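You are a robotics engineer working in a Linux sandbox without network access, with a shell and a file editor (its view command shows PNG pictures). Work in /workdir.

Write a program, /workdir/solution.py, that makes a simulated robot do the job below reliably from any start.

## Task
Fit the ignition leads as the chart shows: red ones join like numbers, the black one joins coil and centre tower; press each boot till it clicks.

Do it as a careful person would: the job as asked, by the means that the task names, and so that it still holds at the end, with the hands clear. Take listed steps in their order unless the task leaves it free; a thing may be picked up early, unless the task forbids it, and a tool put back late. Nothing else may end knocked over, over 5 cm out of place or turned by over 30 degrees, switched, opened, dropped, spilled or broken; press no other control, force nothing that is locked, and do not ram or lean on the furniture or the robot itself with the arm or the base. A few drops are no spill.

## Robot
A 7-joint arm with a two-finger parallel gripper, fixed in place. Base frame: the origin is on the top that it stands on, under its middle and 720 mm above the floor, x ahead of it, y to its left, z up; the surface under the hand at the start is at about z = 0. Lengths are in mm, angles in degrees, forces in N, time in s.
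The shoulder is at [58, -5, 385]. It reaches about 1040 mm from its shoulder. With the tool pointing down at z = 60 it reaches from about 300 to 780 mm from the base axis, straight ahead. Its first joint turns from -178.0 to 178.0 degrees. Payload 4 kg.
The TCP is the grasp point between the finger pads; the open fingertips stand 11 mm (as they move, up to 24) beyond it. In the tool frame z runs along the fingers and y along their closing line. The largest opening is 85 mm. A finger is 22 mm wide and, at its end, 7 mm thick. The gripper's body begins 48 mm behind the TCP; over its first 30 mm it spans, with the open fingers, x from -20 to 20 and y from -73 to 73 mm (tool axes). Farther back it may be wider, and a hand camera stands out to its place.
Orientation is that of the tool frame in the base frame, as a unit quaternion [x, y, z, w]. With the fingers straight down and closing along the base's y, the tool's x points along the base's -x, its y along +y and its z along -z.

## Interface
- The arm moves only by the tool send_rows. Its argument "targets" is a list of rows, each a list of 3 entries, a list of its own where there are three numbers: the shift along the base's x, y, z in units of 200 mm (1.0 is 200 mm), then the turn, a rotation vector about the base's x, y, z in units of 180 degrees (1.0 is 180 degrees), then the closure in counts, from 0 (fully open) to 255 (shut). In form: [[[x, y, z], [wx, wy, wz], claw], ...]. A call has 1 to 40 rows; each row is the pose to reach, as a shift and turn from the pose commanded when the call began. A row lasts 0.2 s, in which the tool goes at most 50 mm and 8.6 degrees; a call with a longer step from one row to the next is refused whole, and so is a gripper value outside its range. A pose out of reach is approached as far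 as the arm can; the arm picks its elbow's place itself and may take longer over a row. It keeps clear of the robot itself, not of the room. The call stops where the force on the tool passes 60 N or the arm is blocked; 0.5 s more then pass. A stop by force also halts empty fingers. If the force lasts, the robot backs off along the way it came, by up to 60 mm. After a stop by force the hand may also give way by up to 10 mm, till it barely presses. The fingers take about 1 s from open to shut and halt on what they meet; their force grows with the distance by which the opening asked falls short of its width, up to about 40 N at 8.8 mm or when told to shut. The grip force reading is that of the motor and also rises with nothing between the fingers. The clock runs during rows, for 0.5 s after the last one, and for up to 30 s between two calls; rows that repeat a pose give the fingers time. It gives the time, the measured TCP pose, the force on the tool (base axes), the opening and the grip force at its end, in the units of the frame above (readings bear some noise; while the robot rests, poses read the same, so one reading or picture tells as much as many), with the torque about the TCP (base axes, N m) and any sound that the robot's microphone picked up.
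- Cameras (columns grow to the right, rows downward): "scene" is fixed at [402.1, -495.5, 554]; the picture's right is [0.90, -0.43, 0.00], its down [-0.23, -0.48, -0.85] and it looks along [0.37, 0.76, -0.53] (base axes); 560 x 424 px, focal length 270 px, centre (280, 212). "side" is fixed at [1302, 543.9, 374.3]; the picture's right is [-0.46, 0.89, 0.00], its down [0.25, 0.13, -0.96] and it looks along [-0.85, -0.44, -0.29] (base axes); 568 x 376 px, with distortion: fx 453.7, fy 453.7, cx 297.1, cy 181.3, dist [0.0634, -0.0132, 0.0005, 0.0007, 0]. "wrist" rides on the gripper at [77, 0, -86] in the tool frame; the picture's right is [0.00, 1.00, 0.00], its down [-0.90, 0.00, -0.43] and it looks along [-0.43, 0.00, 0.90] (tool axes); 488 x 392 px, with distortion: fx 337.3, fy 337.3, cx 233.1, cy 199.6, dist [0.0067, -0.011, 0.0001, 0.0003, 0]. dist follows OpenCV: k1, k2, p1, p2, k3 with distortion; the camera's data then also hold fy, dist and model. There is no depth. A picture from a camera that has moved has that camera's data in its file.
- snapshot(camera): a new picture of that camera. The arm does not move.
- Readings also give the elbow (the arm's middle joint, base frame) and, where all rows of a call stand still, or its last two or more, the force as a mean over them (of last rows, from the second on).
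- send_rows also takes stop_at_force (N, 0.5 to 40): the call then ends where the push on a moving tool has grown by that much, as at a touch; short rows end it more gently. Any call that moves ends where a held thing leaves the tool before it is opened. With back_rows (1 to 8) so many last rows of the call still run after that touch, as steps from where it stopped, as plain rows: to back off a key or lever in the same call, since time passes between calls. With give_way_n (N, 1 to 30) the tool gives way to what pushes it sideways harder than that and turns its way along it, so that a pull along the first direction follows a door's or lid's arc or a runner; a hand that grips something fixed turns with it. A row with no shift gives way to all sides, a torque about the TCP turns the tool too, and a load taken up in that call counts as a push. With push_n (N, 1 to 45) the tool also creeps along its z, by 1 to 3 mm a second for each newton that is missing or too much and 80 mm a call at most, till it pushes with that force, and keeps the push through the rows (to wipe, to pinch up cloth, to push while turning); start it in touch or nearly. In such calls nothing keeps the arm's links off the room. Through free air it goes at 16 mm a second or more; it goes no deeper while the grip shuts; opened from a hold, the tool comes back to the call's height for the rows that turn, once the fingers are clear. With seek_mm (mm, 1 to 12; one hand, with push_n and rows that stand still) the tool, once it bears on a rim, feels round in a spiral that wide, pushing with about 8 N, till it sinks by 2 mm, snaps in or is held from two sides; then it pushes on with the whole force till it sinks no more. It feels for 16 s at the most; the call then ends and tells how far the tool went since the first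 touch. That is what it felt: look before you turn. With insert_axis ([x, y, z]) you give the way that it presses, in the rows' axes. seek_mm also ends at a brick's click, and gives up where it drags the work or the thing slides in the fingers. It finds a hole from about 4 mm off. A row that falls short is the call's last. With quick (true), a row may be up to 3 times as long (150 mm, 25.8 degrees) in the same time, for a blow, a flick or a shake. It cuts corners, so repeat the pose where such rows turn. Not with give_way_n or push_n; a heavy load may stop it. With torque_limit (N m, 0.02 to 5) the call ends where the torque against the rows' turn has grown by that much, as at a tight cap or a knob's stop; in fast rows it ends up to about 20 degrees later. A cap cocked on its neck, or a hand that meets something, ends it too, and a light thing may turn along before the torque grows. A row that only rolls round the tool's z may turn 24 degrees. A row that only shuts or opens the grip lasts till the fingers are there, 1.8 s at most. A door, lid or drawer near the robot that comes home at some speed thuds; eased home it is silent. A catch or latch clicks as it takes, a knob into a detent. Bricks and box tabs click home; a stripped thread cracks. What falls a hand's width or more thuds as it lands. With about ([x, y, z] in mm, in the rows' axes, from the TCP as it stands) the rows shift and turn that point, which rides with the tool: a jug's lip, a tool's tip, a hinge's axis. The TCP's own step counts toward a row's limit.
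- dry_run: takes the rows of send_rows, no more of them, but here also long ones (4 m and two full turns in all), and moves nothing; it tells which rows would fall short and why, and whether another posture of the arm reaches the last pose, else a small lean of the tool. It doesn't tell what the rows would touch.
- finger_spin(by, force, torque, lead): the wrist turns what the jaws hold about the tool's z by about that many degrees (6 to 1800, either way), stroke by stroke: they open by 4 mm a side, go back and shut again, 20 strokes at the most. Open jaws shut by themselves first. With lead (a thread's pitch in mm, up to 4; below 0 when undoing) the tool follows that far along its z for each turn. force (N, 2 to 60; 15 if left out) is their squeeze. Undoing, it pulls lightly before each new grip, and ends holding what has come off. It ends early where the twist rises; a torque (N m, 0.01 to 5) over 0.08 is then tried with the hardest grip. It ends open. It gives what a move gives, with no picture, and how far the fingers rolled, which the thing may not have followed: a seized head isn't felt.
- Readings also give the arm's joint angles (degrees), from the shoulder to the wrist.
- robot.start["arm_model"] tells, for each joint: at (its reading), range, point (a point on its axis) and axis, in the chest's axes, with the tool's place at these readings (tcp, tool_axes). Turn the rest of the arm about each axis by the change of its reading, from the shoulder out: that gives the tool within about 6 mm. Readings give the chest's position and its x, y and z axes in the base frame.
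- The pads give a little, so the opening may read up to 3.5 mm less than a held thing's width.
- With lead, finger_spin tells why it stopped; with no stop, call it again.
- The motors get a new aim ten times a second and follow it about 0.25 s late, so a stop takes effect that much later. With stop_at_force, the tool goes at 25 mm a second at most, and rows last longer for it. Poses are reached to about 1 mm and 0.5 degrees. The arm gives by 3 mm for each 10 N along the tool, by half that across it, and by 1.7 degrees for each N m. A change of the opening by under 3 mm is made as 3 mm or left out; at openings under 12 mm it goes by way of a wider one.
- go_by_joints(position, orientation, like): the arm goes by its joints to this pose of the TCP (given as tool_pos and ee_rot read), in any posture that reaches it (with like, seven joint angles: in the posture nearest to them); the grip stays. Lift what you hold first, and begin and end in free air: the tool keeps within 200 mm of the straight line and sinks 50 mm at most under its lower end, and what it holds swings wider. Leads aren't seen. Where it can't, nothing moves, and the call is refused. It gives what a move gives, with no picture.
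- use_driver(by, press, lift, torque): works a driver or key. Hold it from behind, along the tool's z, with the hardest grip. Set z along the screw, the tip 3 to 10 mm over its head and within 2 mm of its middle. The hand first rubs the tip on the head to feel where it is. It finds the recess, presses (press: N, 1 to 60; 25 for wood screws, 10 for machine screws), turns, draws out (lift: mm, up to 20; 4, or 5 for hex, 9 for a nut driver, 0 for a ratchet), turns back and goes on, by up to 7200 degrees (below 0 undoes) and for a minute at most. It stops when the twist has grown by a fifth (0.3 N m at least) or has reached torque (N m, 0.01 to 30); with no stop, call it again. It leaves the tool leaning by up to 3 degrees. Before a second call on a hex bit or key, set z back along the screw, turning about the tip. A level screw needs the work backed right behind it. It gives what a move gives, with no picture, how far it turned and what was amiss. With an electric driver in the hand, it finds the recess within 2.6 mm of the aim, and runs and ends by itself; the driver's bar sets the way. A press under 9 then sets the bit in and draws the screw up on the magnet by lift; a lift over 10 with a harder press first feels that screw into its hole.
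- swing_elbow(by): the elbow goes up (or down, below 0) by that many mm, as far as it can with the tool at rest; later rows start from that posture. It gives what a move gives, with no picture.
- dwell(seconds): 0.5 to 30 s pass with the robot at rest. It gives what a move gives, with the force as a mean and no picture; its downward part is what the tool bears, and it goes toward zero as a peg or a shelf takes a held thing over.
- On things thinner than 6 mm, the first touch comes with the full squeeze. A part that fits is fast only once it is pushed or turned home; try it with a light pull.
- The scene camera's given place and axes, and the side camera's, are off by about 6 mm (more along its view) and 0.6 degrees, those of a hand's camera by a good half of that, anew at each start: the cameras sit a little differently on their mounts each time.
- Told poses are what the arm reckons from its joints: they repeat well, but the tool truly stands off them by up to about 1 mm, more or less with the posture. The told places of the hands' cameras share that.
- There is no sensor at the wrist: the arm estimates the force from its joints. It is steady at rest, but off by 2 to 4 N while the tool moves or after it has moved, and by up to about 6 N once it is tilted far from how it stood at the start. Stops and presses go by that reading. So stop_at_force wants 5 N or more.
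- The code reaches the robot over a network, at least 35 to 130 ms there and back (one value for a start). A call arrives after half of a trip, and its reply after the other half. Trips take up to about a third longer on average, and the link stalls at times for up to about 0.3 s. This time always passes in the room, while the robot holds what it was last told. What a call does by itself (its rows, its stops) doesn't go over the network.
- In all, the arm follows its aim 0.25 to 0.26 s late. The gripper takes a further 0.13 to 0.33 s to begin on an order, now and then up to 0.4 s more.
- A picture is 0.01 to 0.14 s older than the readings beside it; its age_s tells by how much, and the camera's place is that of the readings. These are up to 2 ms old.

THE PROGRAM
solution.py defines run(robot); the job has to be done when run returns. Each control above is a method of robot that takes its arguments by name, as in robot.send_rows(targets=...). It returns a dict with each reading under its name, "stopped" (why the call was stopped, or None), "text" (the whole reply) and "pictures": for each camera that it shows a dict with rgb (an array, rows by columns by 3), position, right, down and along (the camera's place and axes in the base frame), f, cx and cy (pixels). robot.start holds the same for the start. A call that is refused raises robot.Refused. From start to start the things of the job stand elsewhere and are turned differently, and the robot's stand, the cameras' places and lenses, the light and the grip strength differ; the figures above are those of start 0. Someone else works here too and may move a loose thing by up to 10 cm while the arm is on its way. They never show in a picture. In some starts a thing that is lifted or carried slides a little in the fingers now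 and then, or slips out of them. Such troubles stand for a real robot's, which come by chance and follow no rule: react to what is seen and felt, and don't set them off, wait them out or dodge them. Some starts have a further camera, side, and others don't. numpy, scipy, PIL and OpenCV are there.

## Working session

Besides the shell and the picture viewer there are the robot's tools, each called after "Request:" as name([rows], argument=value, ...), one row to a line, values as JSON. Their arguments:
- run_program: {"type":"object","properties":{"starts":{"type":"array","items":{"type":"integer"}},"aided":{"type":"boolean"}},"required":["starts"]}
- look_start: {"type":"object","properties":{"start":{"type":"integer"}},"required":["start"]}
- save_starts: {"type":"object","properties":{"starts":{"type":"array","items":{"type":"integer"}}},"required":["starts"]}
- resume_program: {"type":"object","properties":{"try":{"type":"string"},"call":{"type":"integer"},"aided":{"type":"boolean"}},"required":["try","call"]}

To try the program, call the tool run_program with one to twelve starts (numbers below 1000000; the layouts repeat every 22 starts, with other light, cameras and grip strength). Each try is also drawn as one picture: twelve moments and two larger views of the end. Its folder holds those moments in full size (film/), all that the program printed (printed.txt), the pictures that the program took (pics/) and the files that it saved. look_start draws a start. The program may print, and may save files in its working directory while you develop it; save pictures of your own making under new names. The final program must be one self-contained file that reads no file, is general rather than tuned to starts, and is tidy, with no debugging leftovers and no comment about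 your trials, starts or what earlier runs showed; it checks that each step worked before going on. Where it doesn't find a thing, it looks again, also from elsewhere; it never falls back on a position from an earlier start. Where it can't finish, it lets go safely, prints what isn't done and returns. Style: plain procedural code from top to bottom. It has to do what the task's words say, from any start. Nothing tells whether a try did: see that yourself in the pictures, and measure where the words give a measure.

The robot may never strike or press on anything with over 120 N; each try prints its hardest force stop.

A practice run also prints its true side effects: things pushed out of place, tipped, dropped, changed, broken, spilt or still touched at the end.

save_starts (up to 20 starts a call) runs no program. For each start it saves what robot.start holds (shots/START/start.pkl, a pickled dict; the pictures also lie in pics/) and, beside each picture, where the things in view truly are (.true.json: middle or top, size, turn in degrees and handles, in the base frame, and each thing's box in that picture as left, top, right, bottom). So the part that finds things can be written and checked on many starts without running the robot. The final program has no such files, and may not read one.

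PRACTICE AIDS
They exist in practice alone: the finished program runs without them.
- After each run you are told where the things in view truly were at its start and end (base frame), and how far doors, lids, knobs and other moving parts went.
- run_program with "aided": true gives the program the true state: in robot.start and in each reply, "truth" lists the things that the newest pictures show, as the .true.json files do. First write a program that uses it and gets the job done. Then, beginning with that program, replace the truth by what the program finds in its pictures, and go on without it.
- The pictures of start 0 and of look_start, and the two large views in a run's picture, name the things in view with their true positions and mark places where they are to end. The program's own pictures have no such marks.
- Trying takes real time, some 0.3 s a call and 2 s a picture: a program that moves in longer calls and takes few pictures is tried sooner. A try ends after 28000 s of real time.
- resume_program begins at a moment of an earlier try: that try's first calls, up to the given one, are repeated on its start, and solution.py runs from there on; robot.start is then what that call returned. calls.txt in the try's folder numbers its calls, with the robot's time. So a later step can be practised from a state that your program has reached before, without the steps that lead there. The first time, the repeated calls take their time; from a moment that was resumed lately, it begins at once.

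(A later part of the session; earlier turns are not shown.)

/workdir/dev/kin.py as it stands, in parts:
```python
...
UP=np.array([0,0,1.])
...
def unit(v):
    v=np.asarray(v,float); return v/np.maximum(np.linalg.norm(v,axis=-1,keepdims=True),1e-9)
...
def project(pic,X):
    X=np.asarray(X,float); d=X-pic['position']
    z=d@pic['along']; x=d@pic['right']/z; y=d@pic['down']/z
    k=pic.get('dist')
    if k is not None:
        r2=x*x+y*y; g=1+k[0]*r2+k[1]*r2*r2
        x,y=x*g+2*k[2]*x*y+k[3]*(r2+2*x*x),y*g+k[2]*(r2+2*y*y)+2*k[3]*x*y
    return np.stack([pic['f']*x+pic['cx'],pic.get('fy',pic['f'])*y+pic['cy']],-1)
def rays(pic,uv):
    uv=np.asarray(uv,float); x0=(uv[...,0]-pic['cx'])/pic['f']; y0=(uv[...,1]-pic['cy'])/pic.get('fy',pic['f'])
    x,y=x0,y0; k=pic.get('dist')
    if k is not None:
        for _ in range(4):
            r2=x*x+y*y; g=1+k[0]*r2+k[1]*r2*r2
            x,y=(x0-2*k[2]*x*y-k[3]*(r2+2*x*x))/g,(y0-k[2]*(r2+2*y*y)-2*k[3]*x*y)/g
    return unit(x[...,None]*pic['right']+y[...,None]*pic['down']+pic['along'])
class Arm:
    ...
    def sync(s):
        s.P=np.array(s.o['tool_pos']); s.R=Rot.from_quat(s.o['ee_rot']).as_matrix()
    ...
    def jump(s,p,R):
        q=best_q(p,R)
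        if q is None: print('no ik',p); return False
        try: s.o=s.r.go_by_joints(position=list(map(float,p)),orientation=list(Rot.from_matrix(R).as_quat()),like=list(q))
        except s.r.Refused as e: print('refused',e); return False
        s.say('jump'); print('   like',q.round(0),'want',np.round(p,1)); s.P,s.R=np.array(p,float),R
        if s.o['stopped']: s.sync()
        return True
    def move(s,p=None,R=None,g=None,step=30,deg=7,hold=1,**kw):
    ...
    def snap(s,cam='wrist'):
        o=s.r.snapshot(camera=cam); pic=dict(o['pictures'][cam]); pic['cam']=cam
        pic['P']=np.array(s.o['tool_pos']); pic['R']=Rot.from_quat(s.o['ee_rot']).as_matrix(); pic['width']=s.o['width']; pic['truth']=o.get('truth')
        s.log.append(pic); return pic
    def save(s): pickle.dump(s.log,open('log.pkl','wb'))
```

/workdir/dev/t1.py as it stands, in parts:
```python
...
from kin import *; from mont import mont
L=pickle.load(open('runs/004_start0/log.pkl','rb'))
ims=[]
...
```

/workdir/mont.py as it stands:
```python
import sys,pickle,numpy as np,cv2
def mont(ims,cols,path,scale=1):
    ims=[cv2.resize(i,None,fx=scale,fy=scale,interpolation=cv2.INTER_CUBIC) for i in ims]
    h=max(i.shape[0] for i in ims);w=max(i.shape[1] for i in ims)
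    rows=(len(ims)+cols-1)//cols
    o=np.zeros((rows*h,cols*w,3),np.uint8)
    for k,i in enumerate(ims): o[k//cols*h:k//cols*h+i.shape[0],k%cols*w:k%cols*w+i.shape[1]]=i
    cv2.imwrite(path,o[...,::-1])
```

View /workdir/m2.png

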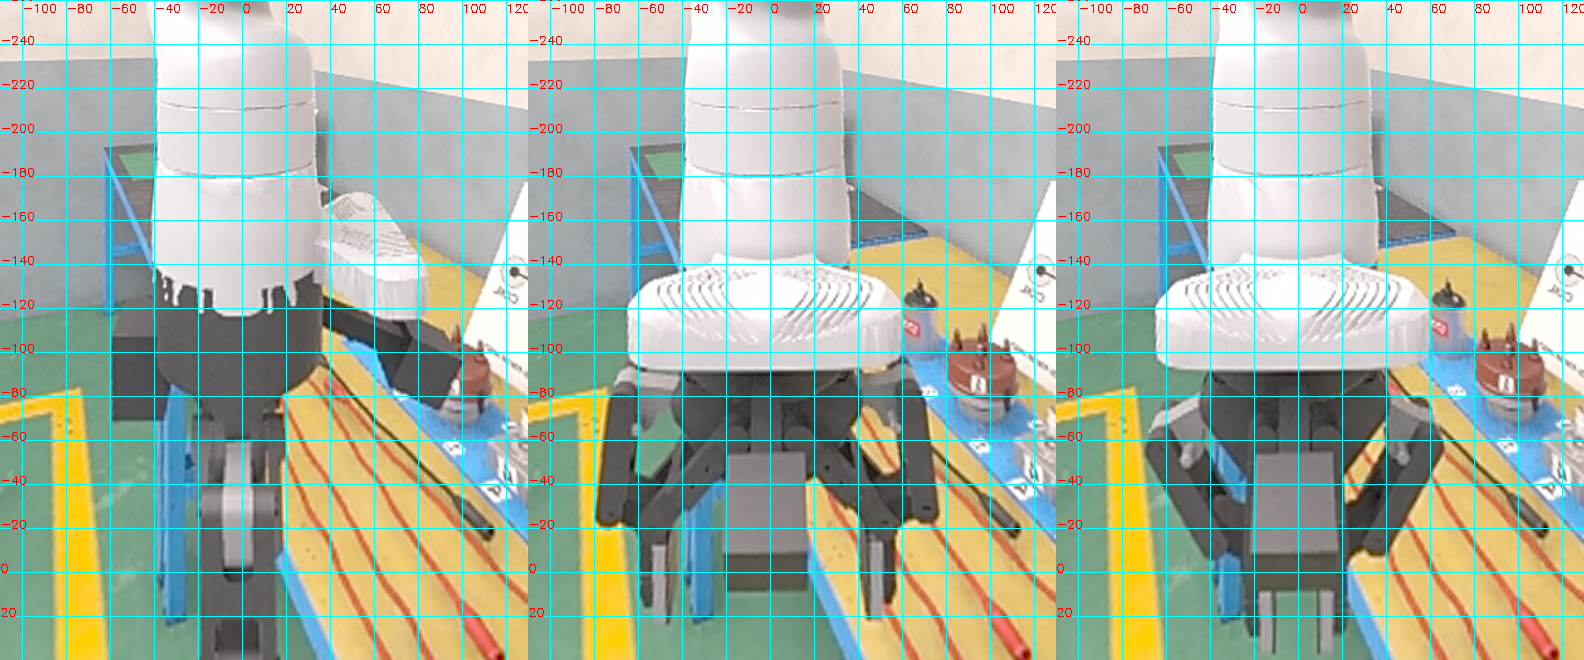

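View /workdir/m.png

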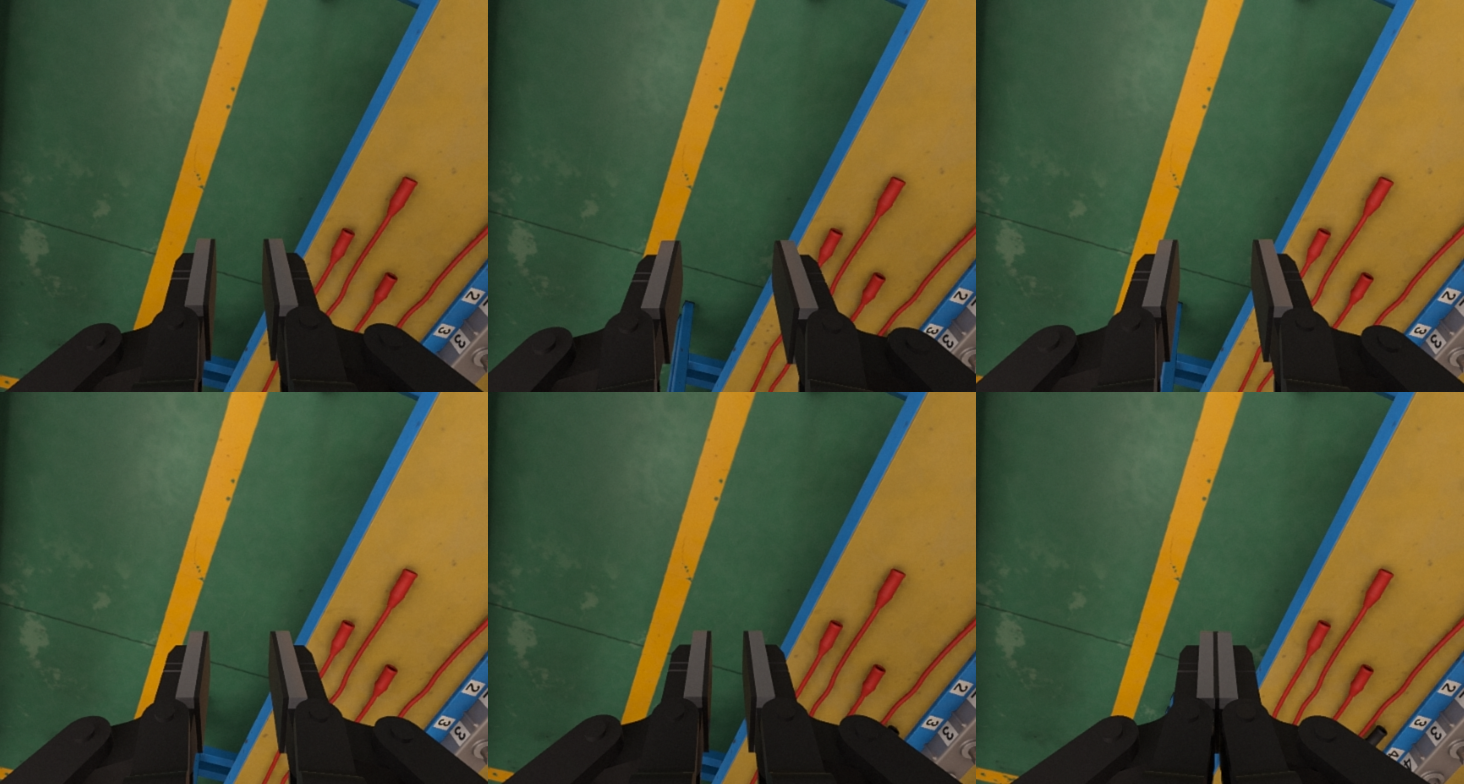

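```bash
cd /workdir; cat > dev/t2.py <<'E'
import sys; sys.path[:0]=['dev','.']
from kin import *; from mont import mont
from scipy.optimize import least_squares
L=pickle.load(open('runs/004_start0/log.pkl','rb'))[:9]
# hand picked in the 1.3x montage
pts={
'p1':{0:(594,329)},
'p2':{0:(520,332),1:(966,112),4:(714,667),6:(536,1314),8:(1828,1309)},
'p3':{0:(446,336),1:(972,212),2:(1610,20),4:(850,658),6:(397,1336),8:(1657,1319)},
'p4':{0:(379,338),1:(981,310),2:(1615,136),4:(972,654),6:(269,1359),8:(1511,1329)},
't1':{0:(281,324),1:(961,468),2:(1591,296),3:(110,683),4:(1177,681),5:(1780,779),7:(1183,1296)},
't2':{0:(237,327),2:(1596,371),3:(201,677),5:(1675,812),7:(1053,1309)},
't3':{0:(285,370),1:(1029,462),2:(1668,291),3:(106,591),4:(1174,588),7:(1167,1326)},
't4':{0:(238,373),2:(1675,366),3:(195,583),7:(1064,1334)},
'c':{0:(260,350),1:(998,504),2:(1634,335),3:(147,628),4:(1234,627),5:(1737,840),7:(1118,1334)},
'coil':{3:(449,603),5:(1469,919),7:(829,1372)},
'b1':{0:(121,299),3:(472,722),5:(1398,749),7:(719,1155)},
'n4':{0:(372,288),1:(911,301),2:(1546,160),3:(44,746),4:(968,744),6:(256,1207),8:(1484,1124)},
'n2':{0:(492,282),1:(901,137),4:(777,753),6:(490,1158),8:(1820,1066)},
'm2':{0:(230,295),2:(1559,370),3:(279,731),5:(1586,679),7:(960,1088)},
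}
def tri(obs):
    A=np.zeros((3,3));b=np.zeros(3)
    for pic,uv in obs:
        r=rays(pic,uv);M=np.eye(3)-np.outer(r,r);A+=M;b+=M@pic['position']
    return np.linalg.solve(A,b)
O={n:[(k,(np.array(p)-[634*(k%3),510*(k//3)]+.5)/1.3-.5) for k,p in d.items()] for n,d in pts.items() if len(d)>1}
def corr(x):
    out=[]
    for pic in L:
        p=dict(pic); C=np.c_[pic['right'],pic['down'],pic['along']]
        p['position']=pic['position']+C@x[:3]; C=C@Rot.from_rotvec(x[3:6]/300).as_matrix()
        p['right'],p['down'],p['along']=C.T; p['f']=p['fy']=pic['f']+x[6]; out.append(p)
    return out
def res(x,show=False):
    Lc=corr(x); r=[]; X={}
    for n,o in O.items():
        X[n]=tri([(Lc[k],uv) for k,uv in o]); e=[project(Lc[k],X[n])-uv for k,uv in o]; r+=e
        if show: print(n,X[n].round(1),np.abs(e).max().round(1))
    if show: return X
    return np.r_[np.concatenate(r),x/10]
res(np.zeros(7),True)
s=least_squares(res,np.zeros(7),loss='soft_l1'); print(s.x.round(2),np.sqrt(np.mean(s.fun**2)))
X=res(s.x,True)
u=X['n4']-X['n2'];u=X['coil']-X['p2'];u[2]=0;u=unit(u);v=np.cross(UP,u)
print(np.degrees(np.arctan2(u[1],u[0])))
for n in X: d=X[n]-X['c']; print(n,np.round([d@u,d@v,X[n][2]],1))
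Lc=corr(s.x); pickle.dump((Lc,X['c'],u,v),open('dev/board0.pkl','wb'))
o=X['c']*[1,1,0]
ims=[]
def rect(pic,o,e1,e2,r1,r2,s):
    A,B=np.meshgrid(np.arange(*r1,1/s),np.arange(*r2,1/s))
    uv=project(pic,o+A[...,None]*e1+B[...,None]*e2).astype(np.float32)
    im=cv2.remap(pic['rgb'],uv[...,0],uv[...,1],cv2.INTER_CUBIC)
    for k in range(int(np.ceil(r1[0]/20)*20),r1[1],20):
        x=int((k-r1[0])*s); im[::3,x]=(0,255,255); cv2.putText(im,str(k),(x,12),0,.35,(255,255,255))
    for k in range(int(np.ceil(r2[0]/20)*20),r2[1],20):
        y=int((k-r2[0])*s); im[y,::3]=(0,255,255); cv2.putText(im,str(k),(0,y),0,.35,(255,255,255))
    return im
mont([rect(Lc[k],o+6*UP,u,-v,(-360,180),(-70,70),3.3) for k in (0,1,3,4)],1,'m.png')
mont([rect(Lc[7],o,u,-UP,(-70,170),(-140,0),4),rect(Lc[8],o,u,-UP,(-270,-30),(-140,0),4)],2,'m2.png')
E
python3 dev/t2.py
```

```text
p2 [279.6 145.7  92.7] 4.9
p3 [329.6 198.9  91.3] 7.9
p4 [380.  249.4  93.1] 4.1
t1 [468.1 303.8 114.7] 6.5
t2 [499.9 337.5 113.3] 5.1
t3 [434.9 337.5 113.6] 5.9
t4 [466.1 372.1 111.5] 3.8
c [467.8 337.3 122.1] 7.9
coil [570.1 442.  128.2] 5.2
b1 [643.2 442.9   8.5] 5.0
n4 [414.3 216.    5.2] 3.9
n2 [310.5 111.7   4.5] 4.8
m2 [540.  342.9   4.7] 3.3
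[-1.59 -1.9   4.41 -0.92 -1.38  0.28 -2.31] 0.9347196827019427
p2 [281.5 146.6  91.5] 3.1
p3 [331.5 198.7  90.5] 3.1
p4 [381.5 248.6  91.8] 2.6
t1 [468.9 303.9 111.8] 0.8
t2 [501.6 337.6 112.2] 2.0
t3 [435.6 337.3 111.1] 1.4
t4 [467.7 371.8 110.9] 1.3
c [468.7 337.4 119.1] 1.9
coil [570.9 441.1 126.6] 0.7
b1 [644.2 442.9   8.4] 0.2
n4 [415.3 215.2   6.5] 0.9
n2 [312.5 112.7   4.9] 2.5
m2 [541.6 342.2   6.5] 0.5
45.50652858242216
p2 [-2.673e+02 -2.000e-01  9.150e+01]
p3 [-195.1    0.6   90.5]
p4 [-124.5   -0.    91.8]
t1 [-23.7 -23.6 111.8]
t2 [ 23.2 -23.3 112.2]
t3 [-23.3  23.5 111.1]
t4 [ 23.9  24.8 110.9]
c [  0.    0.  119.1]
coil [145.6  -0.2 126.6]
b1 [198.2 -51.3   8.4]
n4 [-124.6  -47.5    6.5]
n2 [-269.7  -46.1    4.9]
m2 [ 54.5 -48.6   6.5]
```

View /workdir/m.png

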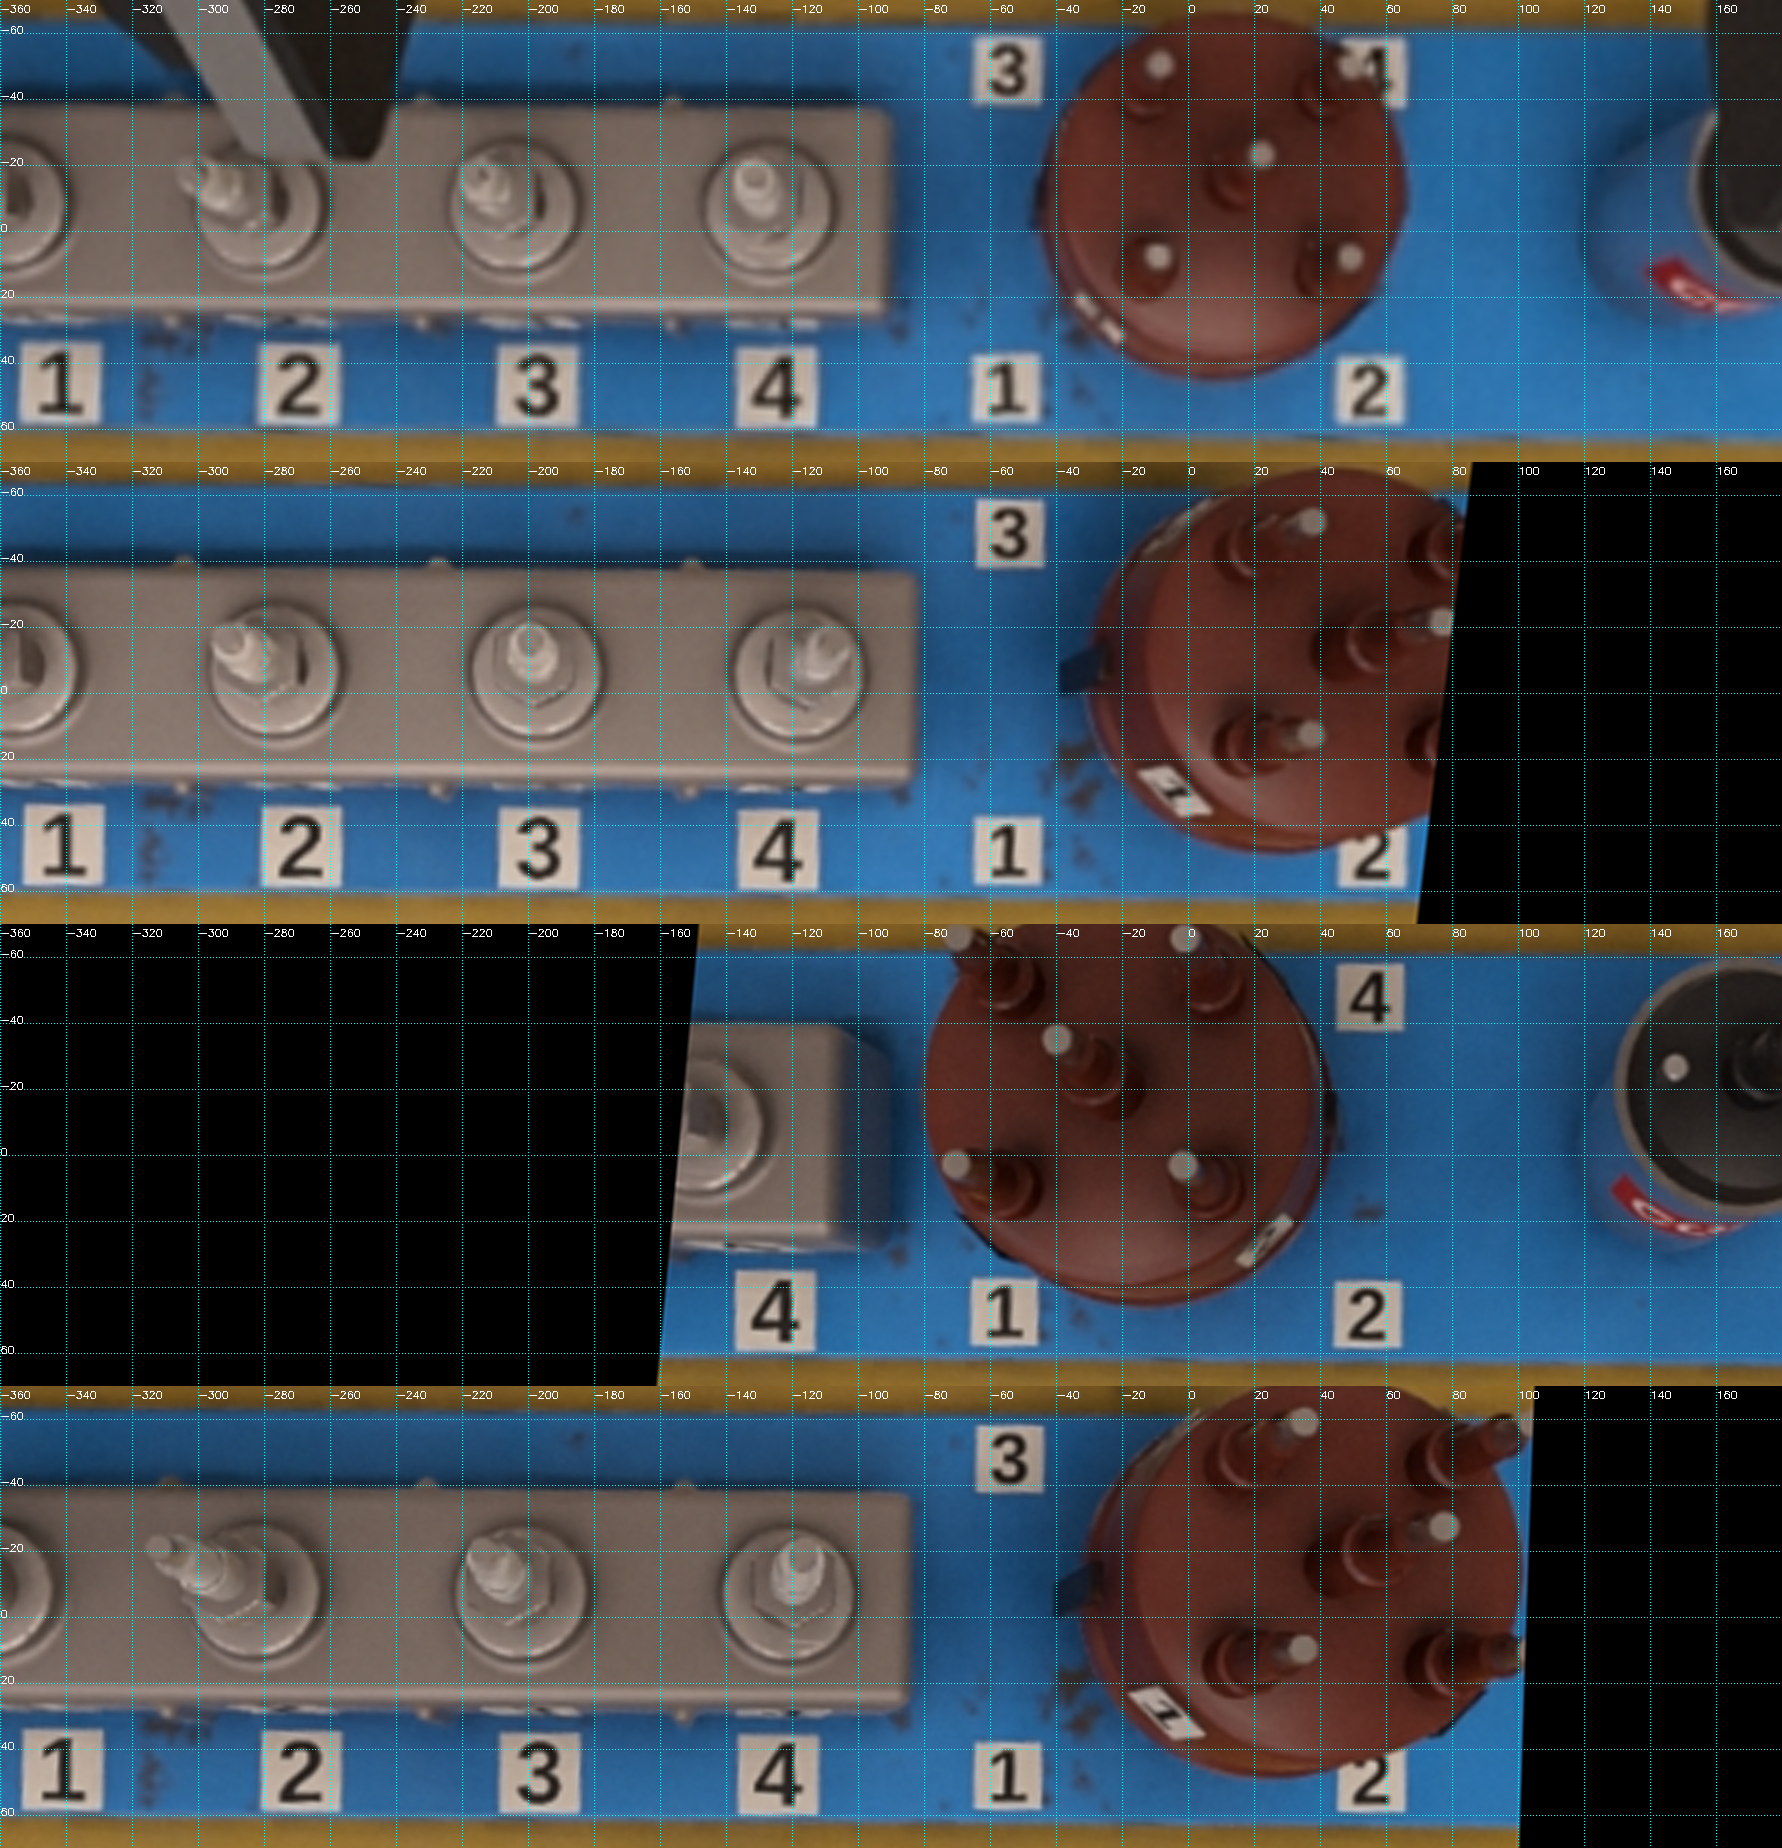

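View /workdir/m2.png

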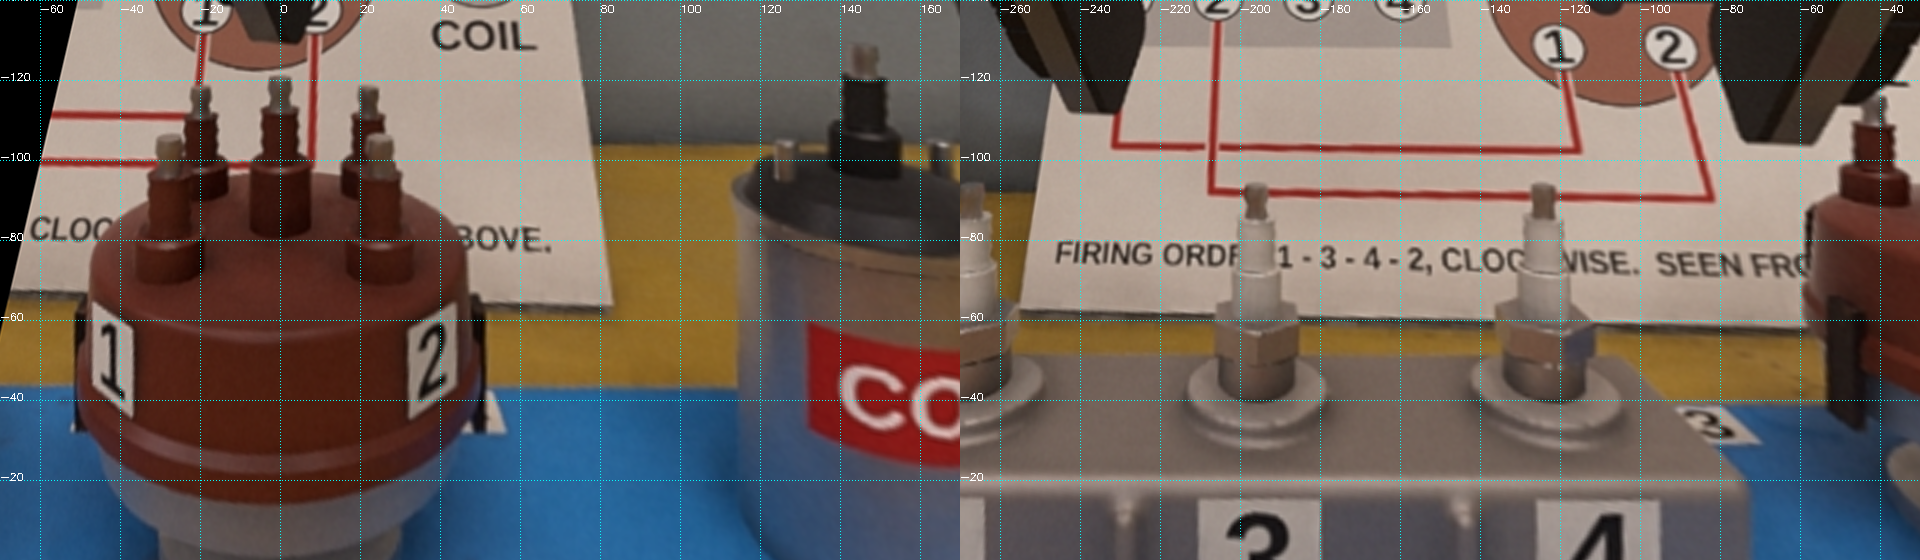

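```bash
cd /workdir; cat > dev/e3.py <<'E'
def grasp_frame(d,n,a,s):
    a=np.radians(a); z=np.sin(a)*d+np.cos(a)*n; x=s*(np.cos(a)*d-np.sin(a)*n)
    return np.c_[x,np.cross(z,x),z]
def tcp_from_mouth(M,d,n,a,g=19,deep=6.5):
    a=np.radians(a); c,s=np.cos(a),np.sin(a)
    cn=23*c+11*abs(s); cd=23*s-11*c*np.sign(s+1e-9)
    lo=cd-min(deep*abs(s)/c,99); hi=cd+min(deep*c/max(abs(s),1e-3),22/c-deep*abs(s)/c)
    return M-g*d-n*(cn-deep)-d*(lo+hi)/2
def run(robot):
    a=Arm(robot)
    ang=np.radians(45.5); u=np.array([np.cos(ang),np.sin(ang),0]); v=np.cross(UP,u); o=np.array([468.7,337.4,0])
    T=lambda x,y,z:o+x*u+y*v+z*UP
    def boots():
        return [t for t in a.snap('side')['truth'] if 'boot' in t['name']]
    def fit(c,d,tip,h,al,s):
        n=-UP; M=c+25*d
        R=grasp_frame(d,n,al,s); P=tcp_from_mouth(M,d,n,al)
        a.move(g=150,hold=2)
        a.jump(P+70*UP,R); a.snap()
        a.move(P+10*UP); a.move(P,stop_at_force=8); a.snap()
        a.move(g=255,hold=3); a.snap()
        a.move(P+170*UP); a.snap()
        R2=grasp_frame(-UP,h,al,s); P2=tcp_from_mouth(tip,-UP,h,al)
        a.jump(P2+50*UP-80*h,R2); a.snap(); a.snap('side')
        a.move(P2+50*UP); a.move(P2+6*UP); a.snap(); a.snap('side')
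        for k in range(8):
            a.move(P2-(4*k+4)*UP,stop_at_force=30)
            if a.o['stopped'] or 'click' in a.o['text']: break
        a.snap()
        a.move(g=165,hold=3); a.snap()
        a.move(a.P-70*h+30*UP); a.snap(); a.snap('side'); a.snap('scene')
        print(boots())
    d=unit([385,325,0])
    fit(np.array([630,305,8.]),d,T(-23.3,23.3,112),v,30,1)
    a.save()
E
cat dev/kin.py dev/e3.py > solution.py
```

```text
(no output)
```

Request:
run_program(starts=[0], aided=true)

```text
start 0: the program ran to its end; ended at 39 s after 33 calls; force stops 0; side effects: none; picture: runs/005_start0/film.png
truly, at the start (base frame, mm): red ignition lead middle [631.0, 135.0, 4.0]; red lead boot middle [459.0, -50.0, 8.0], turned 137.0 degrees; red lead boot middle [802.0, 319.0, 8.0], turned 137.0 degrees; red ignition lead middle [544.0, 94.0, 4.0]; red lead boot middle [370.0, -88.0, 8.0], turned 136.0 degrees; red lead boot middle [719.0, 276.0, 8.0], turned 136.0 degrees; red ignition lead middle [596.0, 233.0, 4.0]; red lead boot middle [427.0, 45.0, 8.0], turned 138.0 degrees; red lead boot middle [765.0, 420.0, 8.0], turned 138.0 degrees; red ignition lead middle [438.0, 142.0, 4.0]; red lead boot middle [245.0, -20.0, 8.0], turned 130.0 degrees; red lead boot middle [630.0, 305.0, 8.0], turned 130.0 degrees; black ignition lead middle [559.0, 271.0, 5.0]; black lead boot middle [439.0, 169.0, 8.0], turned 130.0 degrees; black lead boot middle [678.0, 372.0, 8.0], turned 130.0 degrees
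truly, at the end (base frame, mm): red ignition lead middle [631.0, 135.0, 4.0]; red lead boot middle [459.0, -50.0, 8.0], turned 137.0 degrees; red lead boot middle [802.0, 319.0, 8.0], turned 137.0 degrees; red ignition lead middle [544.0, 94.0, 4.0]; red lead boot middle [370.0, -88.0, 8.0], turned 136.0 degrees; red lead boot middle [719.0, 276.0, 8.0], turned 136.0 degrees; red ignition lead middle [594.0, 237.0, 4.0]; red lead boot middle [429.0, 47.0, 8.0], turned 138.0 degrees; red lead boot middle [766.0, 422.0, 8.0], turned 135.0 degrees; red ignition lead middle [288.0, 234.0, 145.0]; red lead boot middle [269.0, 51.0, 22.0], turned 156.0 degrees; red lead boot middle [426.0, 338.0, 128.0], turned -17.0 degrees; black ignition lead middle [563.0, 267.0, 5.0]; black lead boot middle [440.0, 170.0, 8.0], turned 128.0 degrees; black lead boot middle [680.0, 372.0, 8.0], turned 135.0 degrees; lead chart middle [254.0, 439.0, 133.0], turned 42.0 degrees
w 16.4 39.7 q [4.8, 72.0, -17.4, 69.7, -34.0, 78.5, -40.8] None []
move 30.3 [446.9, 327.4, 133.5] F [-4.6, -1.3, 22.3] M [0.25, 0.27, 0.03] w 16.4 40.0 q [4.8, 72.3, -17.4, 69.5, -34.0, 78.6, -40.6] None []
move 31.3 [449.2, 324.5, 128.2] F [-5.2, -3.3, 19.0] M [0.28, -0.34, -0.09] w 16.9 39.7 q [4.7, 72.3, -17.2, 69.7, -33.6, 77.7, -39.9] None []
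move 32.3 [449.2, 324.5, 128.0] F [-5.9, -5.9, 26.6] M [0.29, -0.44, -0.03] w 16.9 39.9 q [4.6, 72.3, -17.3, 69.9, -33.6, 77.5, -39.5] None []
move 33.3 [449.2, 324.5, 127.9] F [-7.6, -8.0, 34.2] M [0.36, -0.56, -0.02] w 16.9 39.6 q [4.5, 72.3, -17.4, 69.9, -33.6, 77.5, -39.1] None []
move 34.4 [449.2, 324.4, 127.7] F [-9.3, -10.3, 41.8] M [0.42, -0.65, 0.0] w 16.9 39.6 q [4.4, 72.4, -17.5, 69.9, -33.6, 77.4, -38.7] None []
move 36.7 [446.8, 324.5, 127.8] F [-5.0, -2.9, 1.7] M [0.37, -0.04, -0.15] w 29.1 0.1 q [4.4, 72.3, -17.6, 70.3, -33.5, 77.4, -38.5] None ['mean force: [-4.0, -2.4, 1.22]']
move 38.4 [498.9, 274.4, 134.5] F [-0.3, 0.8, -2.0] M [0.17, 0.05, -0.06] w 29.6 0.0 q [1.5, 75.0, -14.9, 58.5, -31.2, 87.8, -42.2] None []
[{'name': 'red lead boot', 'centre': [459.0, -50.0, 8.0], 'size': [18.0, 18.0, 50.0], 'yaw': 137.0, 'tilt': 90, 'foot_top_z': [-3.0, 20.0]}, {'name': 'red lead boot', 'centre': [802.0, 319.0, 8.0], 'size': [18.0, 18.0, 50.0], 'yaw': 137.0, 'tilt': 90, 'foot_top_z': [-3.0, 20.0]}, {'name': 'red lead boot', 'centre': [370.0, -88.0, 8.0], 'size': [18.0, 18.0, 50.0], 'yaw': 136.0, 'tilt': 90, 'foot_top_z': [-3.0, 20.0]}, {'name': 'red lead boot', 'centre': [719.0, 276.0, 8.0], 'size': [18.0, 18.0, 50.0], 'yaw': 136.0, 'tilt': 90, 'foot_top_z': [-3.0, 20.0]}, {'name': 'red lead boot', 'centre': [429.0, 47.0, 8.0], 'size': [18.0, 18.0, 50.0], 'yaw': 138.0, 'tilt': 90, 'foot_top_z': [-3.0, 20.0]}, {'name': 'red lead boot', 'centre': [766.0, 422.0, 8.0], 'size': [18.0, 18.0, 50.0], 'yaw': 135.0, 'tilt': 90, 'foot_top_z': [-3.0, 20.0]}, {'name': 'red lead boot', 'centre': [269.0, 51.0, 22.0], 'size': [18.0, 18.0, 50.0], 'yaw': 156.0, 'tilt': 52, 'foot_top_z': [-3.0, 48.0]}, {'name': 'red lead boot', 'centre': [426.0, 338.0, 128.0], 'size': [18.0, 18.0,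 50.0], 'yaw': -17.0, 'tilt': 28, 'foot_top_z': [101.0, 155.0]}, {'name': 'black lead boot', 'centre': [440.0, 170.0, 8.0], 'size': [18.0, 18.0, 50.0], 'yaw': 128.0, 'tilt': 90, 'foot_top_z': [-3.0, 20.0]}, {'name': 'black lead boot', 'centre': [680.0, 372.0, 8.0], 'size': [18.0, 18.0, 50.0], 'yaw': 135.0, 'tilt': 90, 'foot_top_z': [-3.0, 20.0]}]
```

```bash
cd /workdir; cut -c1-190 runs/005_start0/printed.txt | head -40; cat > dev/show.py <<'E'
import sys; sys.path[:0]=['dev','.']
from mont import *
L=pickle.load(open(sys.argv[1]+'/log.pkl','rb'))
ids=eval(sys.argv[2]) if len(sys.argv)>2 else range(len(L))
ims=[]
for k in ids:
    im=L[k]['rgb'].copy(); cv2.putText(im,str(k),(4,18),0,.6,(255,255,255),2); ims.append(im)
mont(ims,int(sys.argv[3]) if len(sys.argv)>3 else 4,'m.png',float(sys.argv[4]) if len(sys.argv)>4 else .85)
E
python3 dev/show.py runs/005_start0
```

```text
move 1.8 [526.1, 76.9, 375.6] F [0.0, 0.0, -0.1] M [-0.01, 0.01, 0.0] w 35.6 0.0 q [-22.2, 33.3, -54.1, 80.6, 26.8, 79.4, 147.9] None ['mean force: [0.01, 0.0, -0.01]']
jump 8.0 [629.8, 305.3, 96.7] F [-1.5, -0.2, 0.2] M [0.08, -0.28, 0.06] w 35.6 0.0 q [24.0, 53.3, -0.6, 96.4, -80.0, 7.6, 94.1] None []
   like [ 24.  53.   0.  96. -81.   8.  94.] want [630.2 305.2  96.9]
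move 9.6 [629.8, 304.9, 37.3] F [-1.6, 0.0, -0.1] M [-0.07, -0.26, 0.13] w 35.6 0.0 q [7.4, 65.1, -27.7, 94.4, -66.4, -13.1, 95.6] None []
move 10.8 [630.1, 305.4, 33.0] F [-2.5, -1.2, 1.9] M [-0.06, -0.18, 0.0] w 35.6 0.1 q [7.3, 65.8, -28.0, 94.1, -65.2, -13.4, 94.8] stopped in row 2: the force on the tool changed by as much 
move 13.1 [630.3, 305.6, 33.8] F [-2.6, -1.2, 3.0] M [-0.02, -0.18, 0.01] w 16.9 40.0 q [7.3, 65.7, -28.0, 94.1, -65.2, -13.4, 94.8] None ['mean force: [-2.62, -1.23, 3.05]']
move 15.6 [630.2, 304.9, 196.4] F [-0.8, 0.4, -0.1] M [-0.18, -0.24, -0.04] w 16.9 39.7 q [37.2, 43.3, 20.7, 95.8, -61.7, 24.4, 68.4] None []
jump 23.0 [506.7, 268.1, 186.2] F [-1.2, 0.1, -2.7] M [0.16, 0.03, -0.13] w 16.9 40.4 q [0.6, 70.6, -15.7, 58.1, -31.2, 91.7, -45.3] None []
   like [  1.  70. -16.  58. -31.  92. -45.] want [506.3 267.8 186.7]
move 24.6 [449.1, 323.9, 187.3] F [-0.5, 0.5, -2.3] M [0.24, -0.05, -0.12] w 16.9 40.4 q [4.3, 65.7, -17.7, 71.9, -34.2, 80.5, -44.0] None []
move 25.9 [449.3, 323.7, 142.6] F [0.3, 0.6, -3.4] M [0.3, 0.21, 0.22] w 16.9 39.8 q [4.7, 70.4, -17.0, 70.5, -33.8, 78.3, -41.6] None []
move 27.3 [449.7, 323.9, 139.0] F [0.1, -1.6, 8.5] M [0.2, 0.26, 0.11] w 16.9 39.1 q [4.6, 71.1, -17.1, 70.0, -33.8, 78.4, -41.1] None []
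move 28.3 [448.7, 325.8, 137.4] F [-1.7, 0.1, 14.2] M [0.22, 0.23, -0.06] w 16.4 39.9 q [4.7, 71.6, -17.3, 69.8, -33.9, 78.6, -40.9] None []
move 29.3 [447.0, 327.6, 135.3] F [-4.1, 1.6, 16.8] M [0.37, 0.2, -0.01] w 16.4 39.7 q [4.8, 72.0, -17.4, 69.7, -34.0, 78.5, -40.8] None []
move 30.3 [446.9, 327.4, 133.5] F [-4.6, -1.3, 22.3] M [0.25, 0.27, 0.03] w 16.4 40.0 q [4.8, 72.3, -17.4, 69.5, -34.0, 78.6, -40.6] None []
move 31.3 [449.2, 324.5, 128.2] F [-5.2, -3.3, 19.0] M [0.28, -0.34, -0.09] w 16.9 39.7 q [4.7, 72.3, -17.2, 69.7, -33.6, 77.7, -39.9] None []
move 32.3 [449.2, 324.5, 128.0] F [-5.9, -5.9, 26.6] M [0.29, -0.44, -0.03] w 16.9 39.9 q [4.6, 72.3, -17.3, 69.9, -33.6, 77.5, -39.5] None []
move 33.3 [449.2, 324.5, 127.9] F [-7.6, -8.0, 34.2] M [0.36, -0.56, -0.02] w 16.9 39.6 q [4.5, 72.3, -17.4, 69.9, -33.6, 77.5, -39.1] None []
move 34.4 [449.2, 324.4, 127.7] F [-9.3, -10.3, 41.8] M [0.42, -0.65, 0.0] w 16.9 39.6 q [4.4, 72.4, -17.5, 69.9, -33.6, 77.4, -38.7] None []
move 36.7 [446.8, 324.5, 127.8] F [-5.0, -2.9, 1.7] M [0.37, -0.04, -0.15] w 29.1 0.1 q [4.4, 72.3, -17.6, 70.3, -33.5, 77.4, -38.5] None ['mean force: [-4.0, -2.4, 1.22]']
move 38.4 [498.9, 274.4, 134.5] F [-0.3, 0.8, -2.0] M [0.17, 0.05, -0.06] w 29.6 0.0 q [1.5, 75.0, -14.9, 58.5, -31.2, 87.8, -42.2] None []
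[{'name': 'red lead boot', 'centre': [459.0, -50.0, 8.0], 'size': [18.0, 18.0, 50.0], 'yaw': 137.0, 'tilt': 90, 'foot_top_z': [-3.0, 20.0]}, {'name': 'red lead boot', 'centre': [802.0, 319.0
```

View /workdir/m.png

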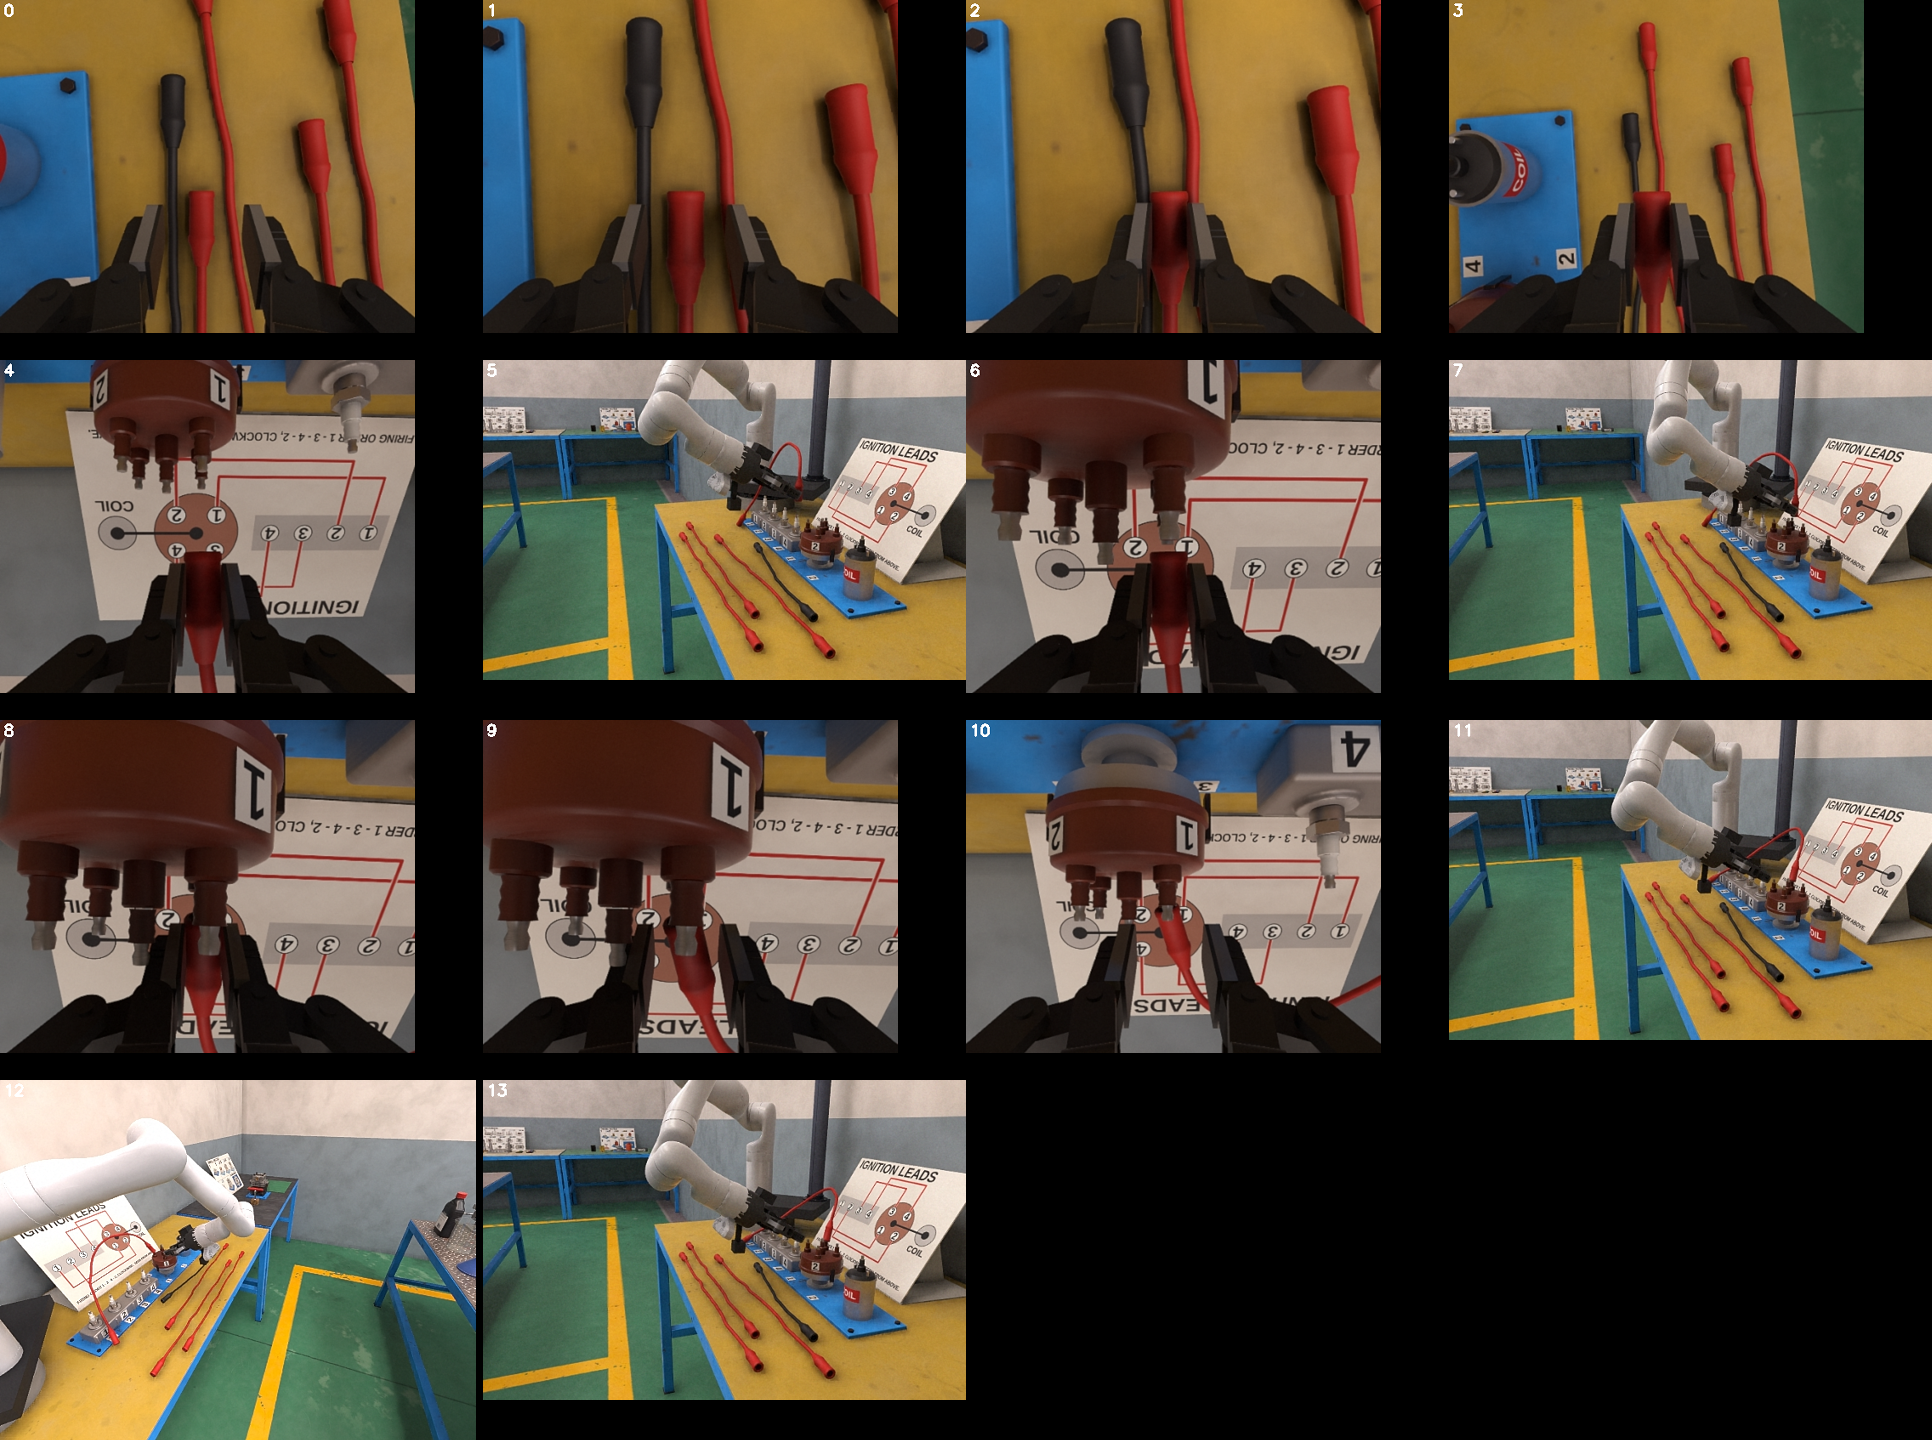

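```bash
cd /workdir; python3 - <<'E'
s=open('dev/e3.py').read()
s=s[:s.index('    def fit(')]+'''    def fit(c,d,tip,h,al,s,off=0,seek=False):
        n=-UP; M=c+25*d
        R=grasp_frame(d,n,al,s); P=tcp_from_mouth(M,d,n,al,g=21)
        a.move(g=165,hold=2)
        a.jump(P+120*UP,R)
        a.move(P+10*UP); a.move(P,stop_at_force=8); a.snap()
        a.move(g=255,hold=3); a.snap()
        Mt=a.R.T@(M-np.array(a.o['tool_pos']))
        print('mouth in tool',Mt)
        a.move(P+170*UP); a.snap()
        R2=grasp_frame(-UP,h,al,s); P2=tip-R2@Mt+off*h
        a.jump(P2+60*UP-100*h,R2)
        a.move(P2+50*UP); a.move(P2+5*UP); a.snap(); print('P2',P2)
        if seek:
            a.move(P2-8*UP,stop_at_force=6)
            a.move(push_n=25,seek_mm=8,insert_axis=[0,0,-1],hold=3); print(a.o['text']); a.sync()
        else:
          for k in range(10):
            a.move(P2-(4*k+4)*UP,stop_at_force=30)
            if a.o['stopped'] or 'click' in a.o['text'] or a.o['contact_force'][2]>35: break
        a.snap()
        a.move(g=175,hold=3)
        a.move(a.P-70*a.R[:,2]); a.snap(); a.move(a.P-100*h+100*UP); a.snap('side'); a.snap('scene')
        print([(b['centre'],b['yaw'],b['tilt']) for b in boots()])
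    fit(np.array([802,319,8.3]),unit([343,369,0]),T(23.3,23.3,112),v,45,1)
    fit(np.array([719,276,8.3]),unit([349,364,0]),T(-23.3,23.3,112),v,45,1,off=3)
    fit(np.array([765,420,8.3]),unit([338,375,0]),T(23.3,-23.3,112),v,45,1,off=-6,seek=True)
    a.save()
'''
open('dev/e4.py','w').write(s)
E
cat dev/kin.py dev/e4.py > solution.py
```

```text
(no output)
```

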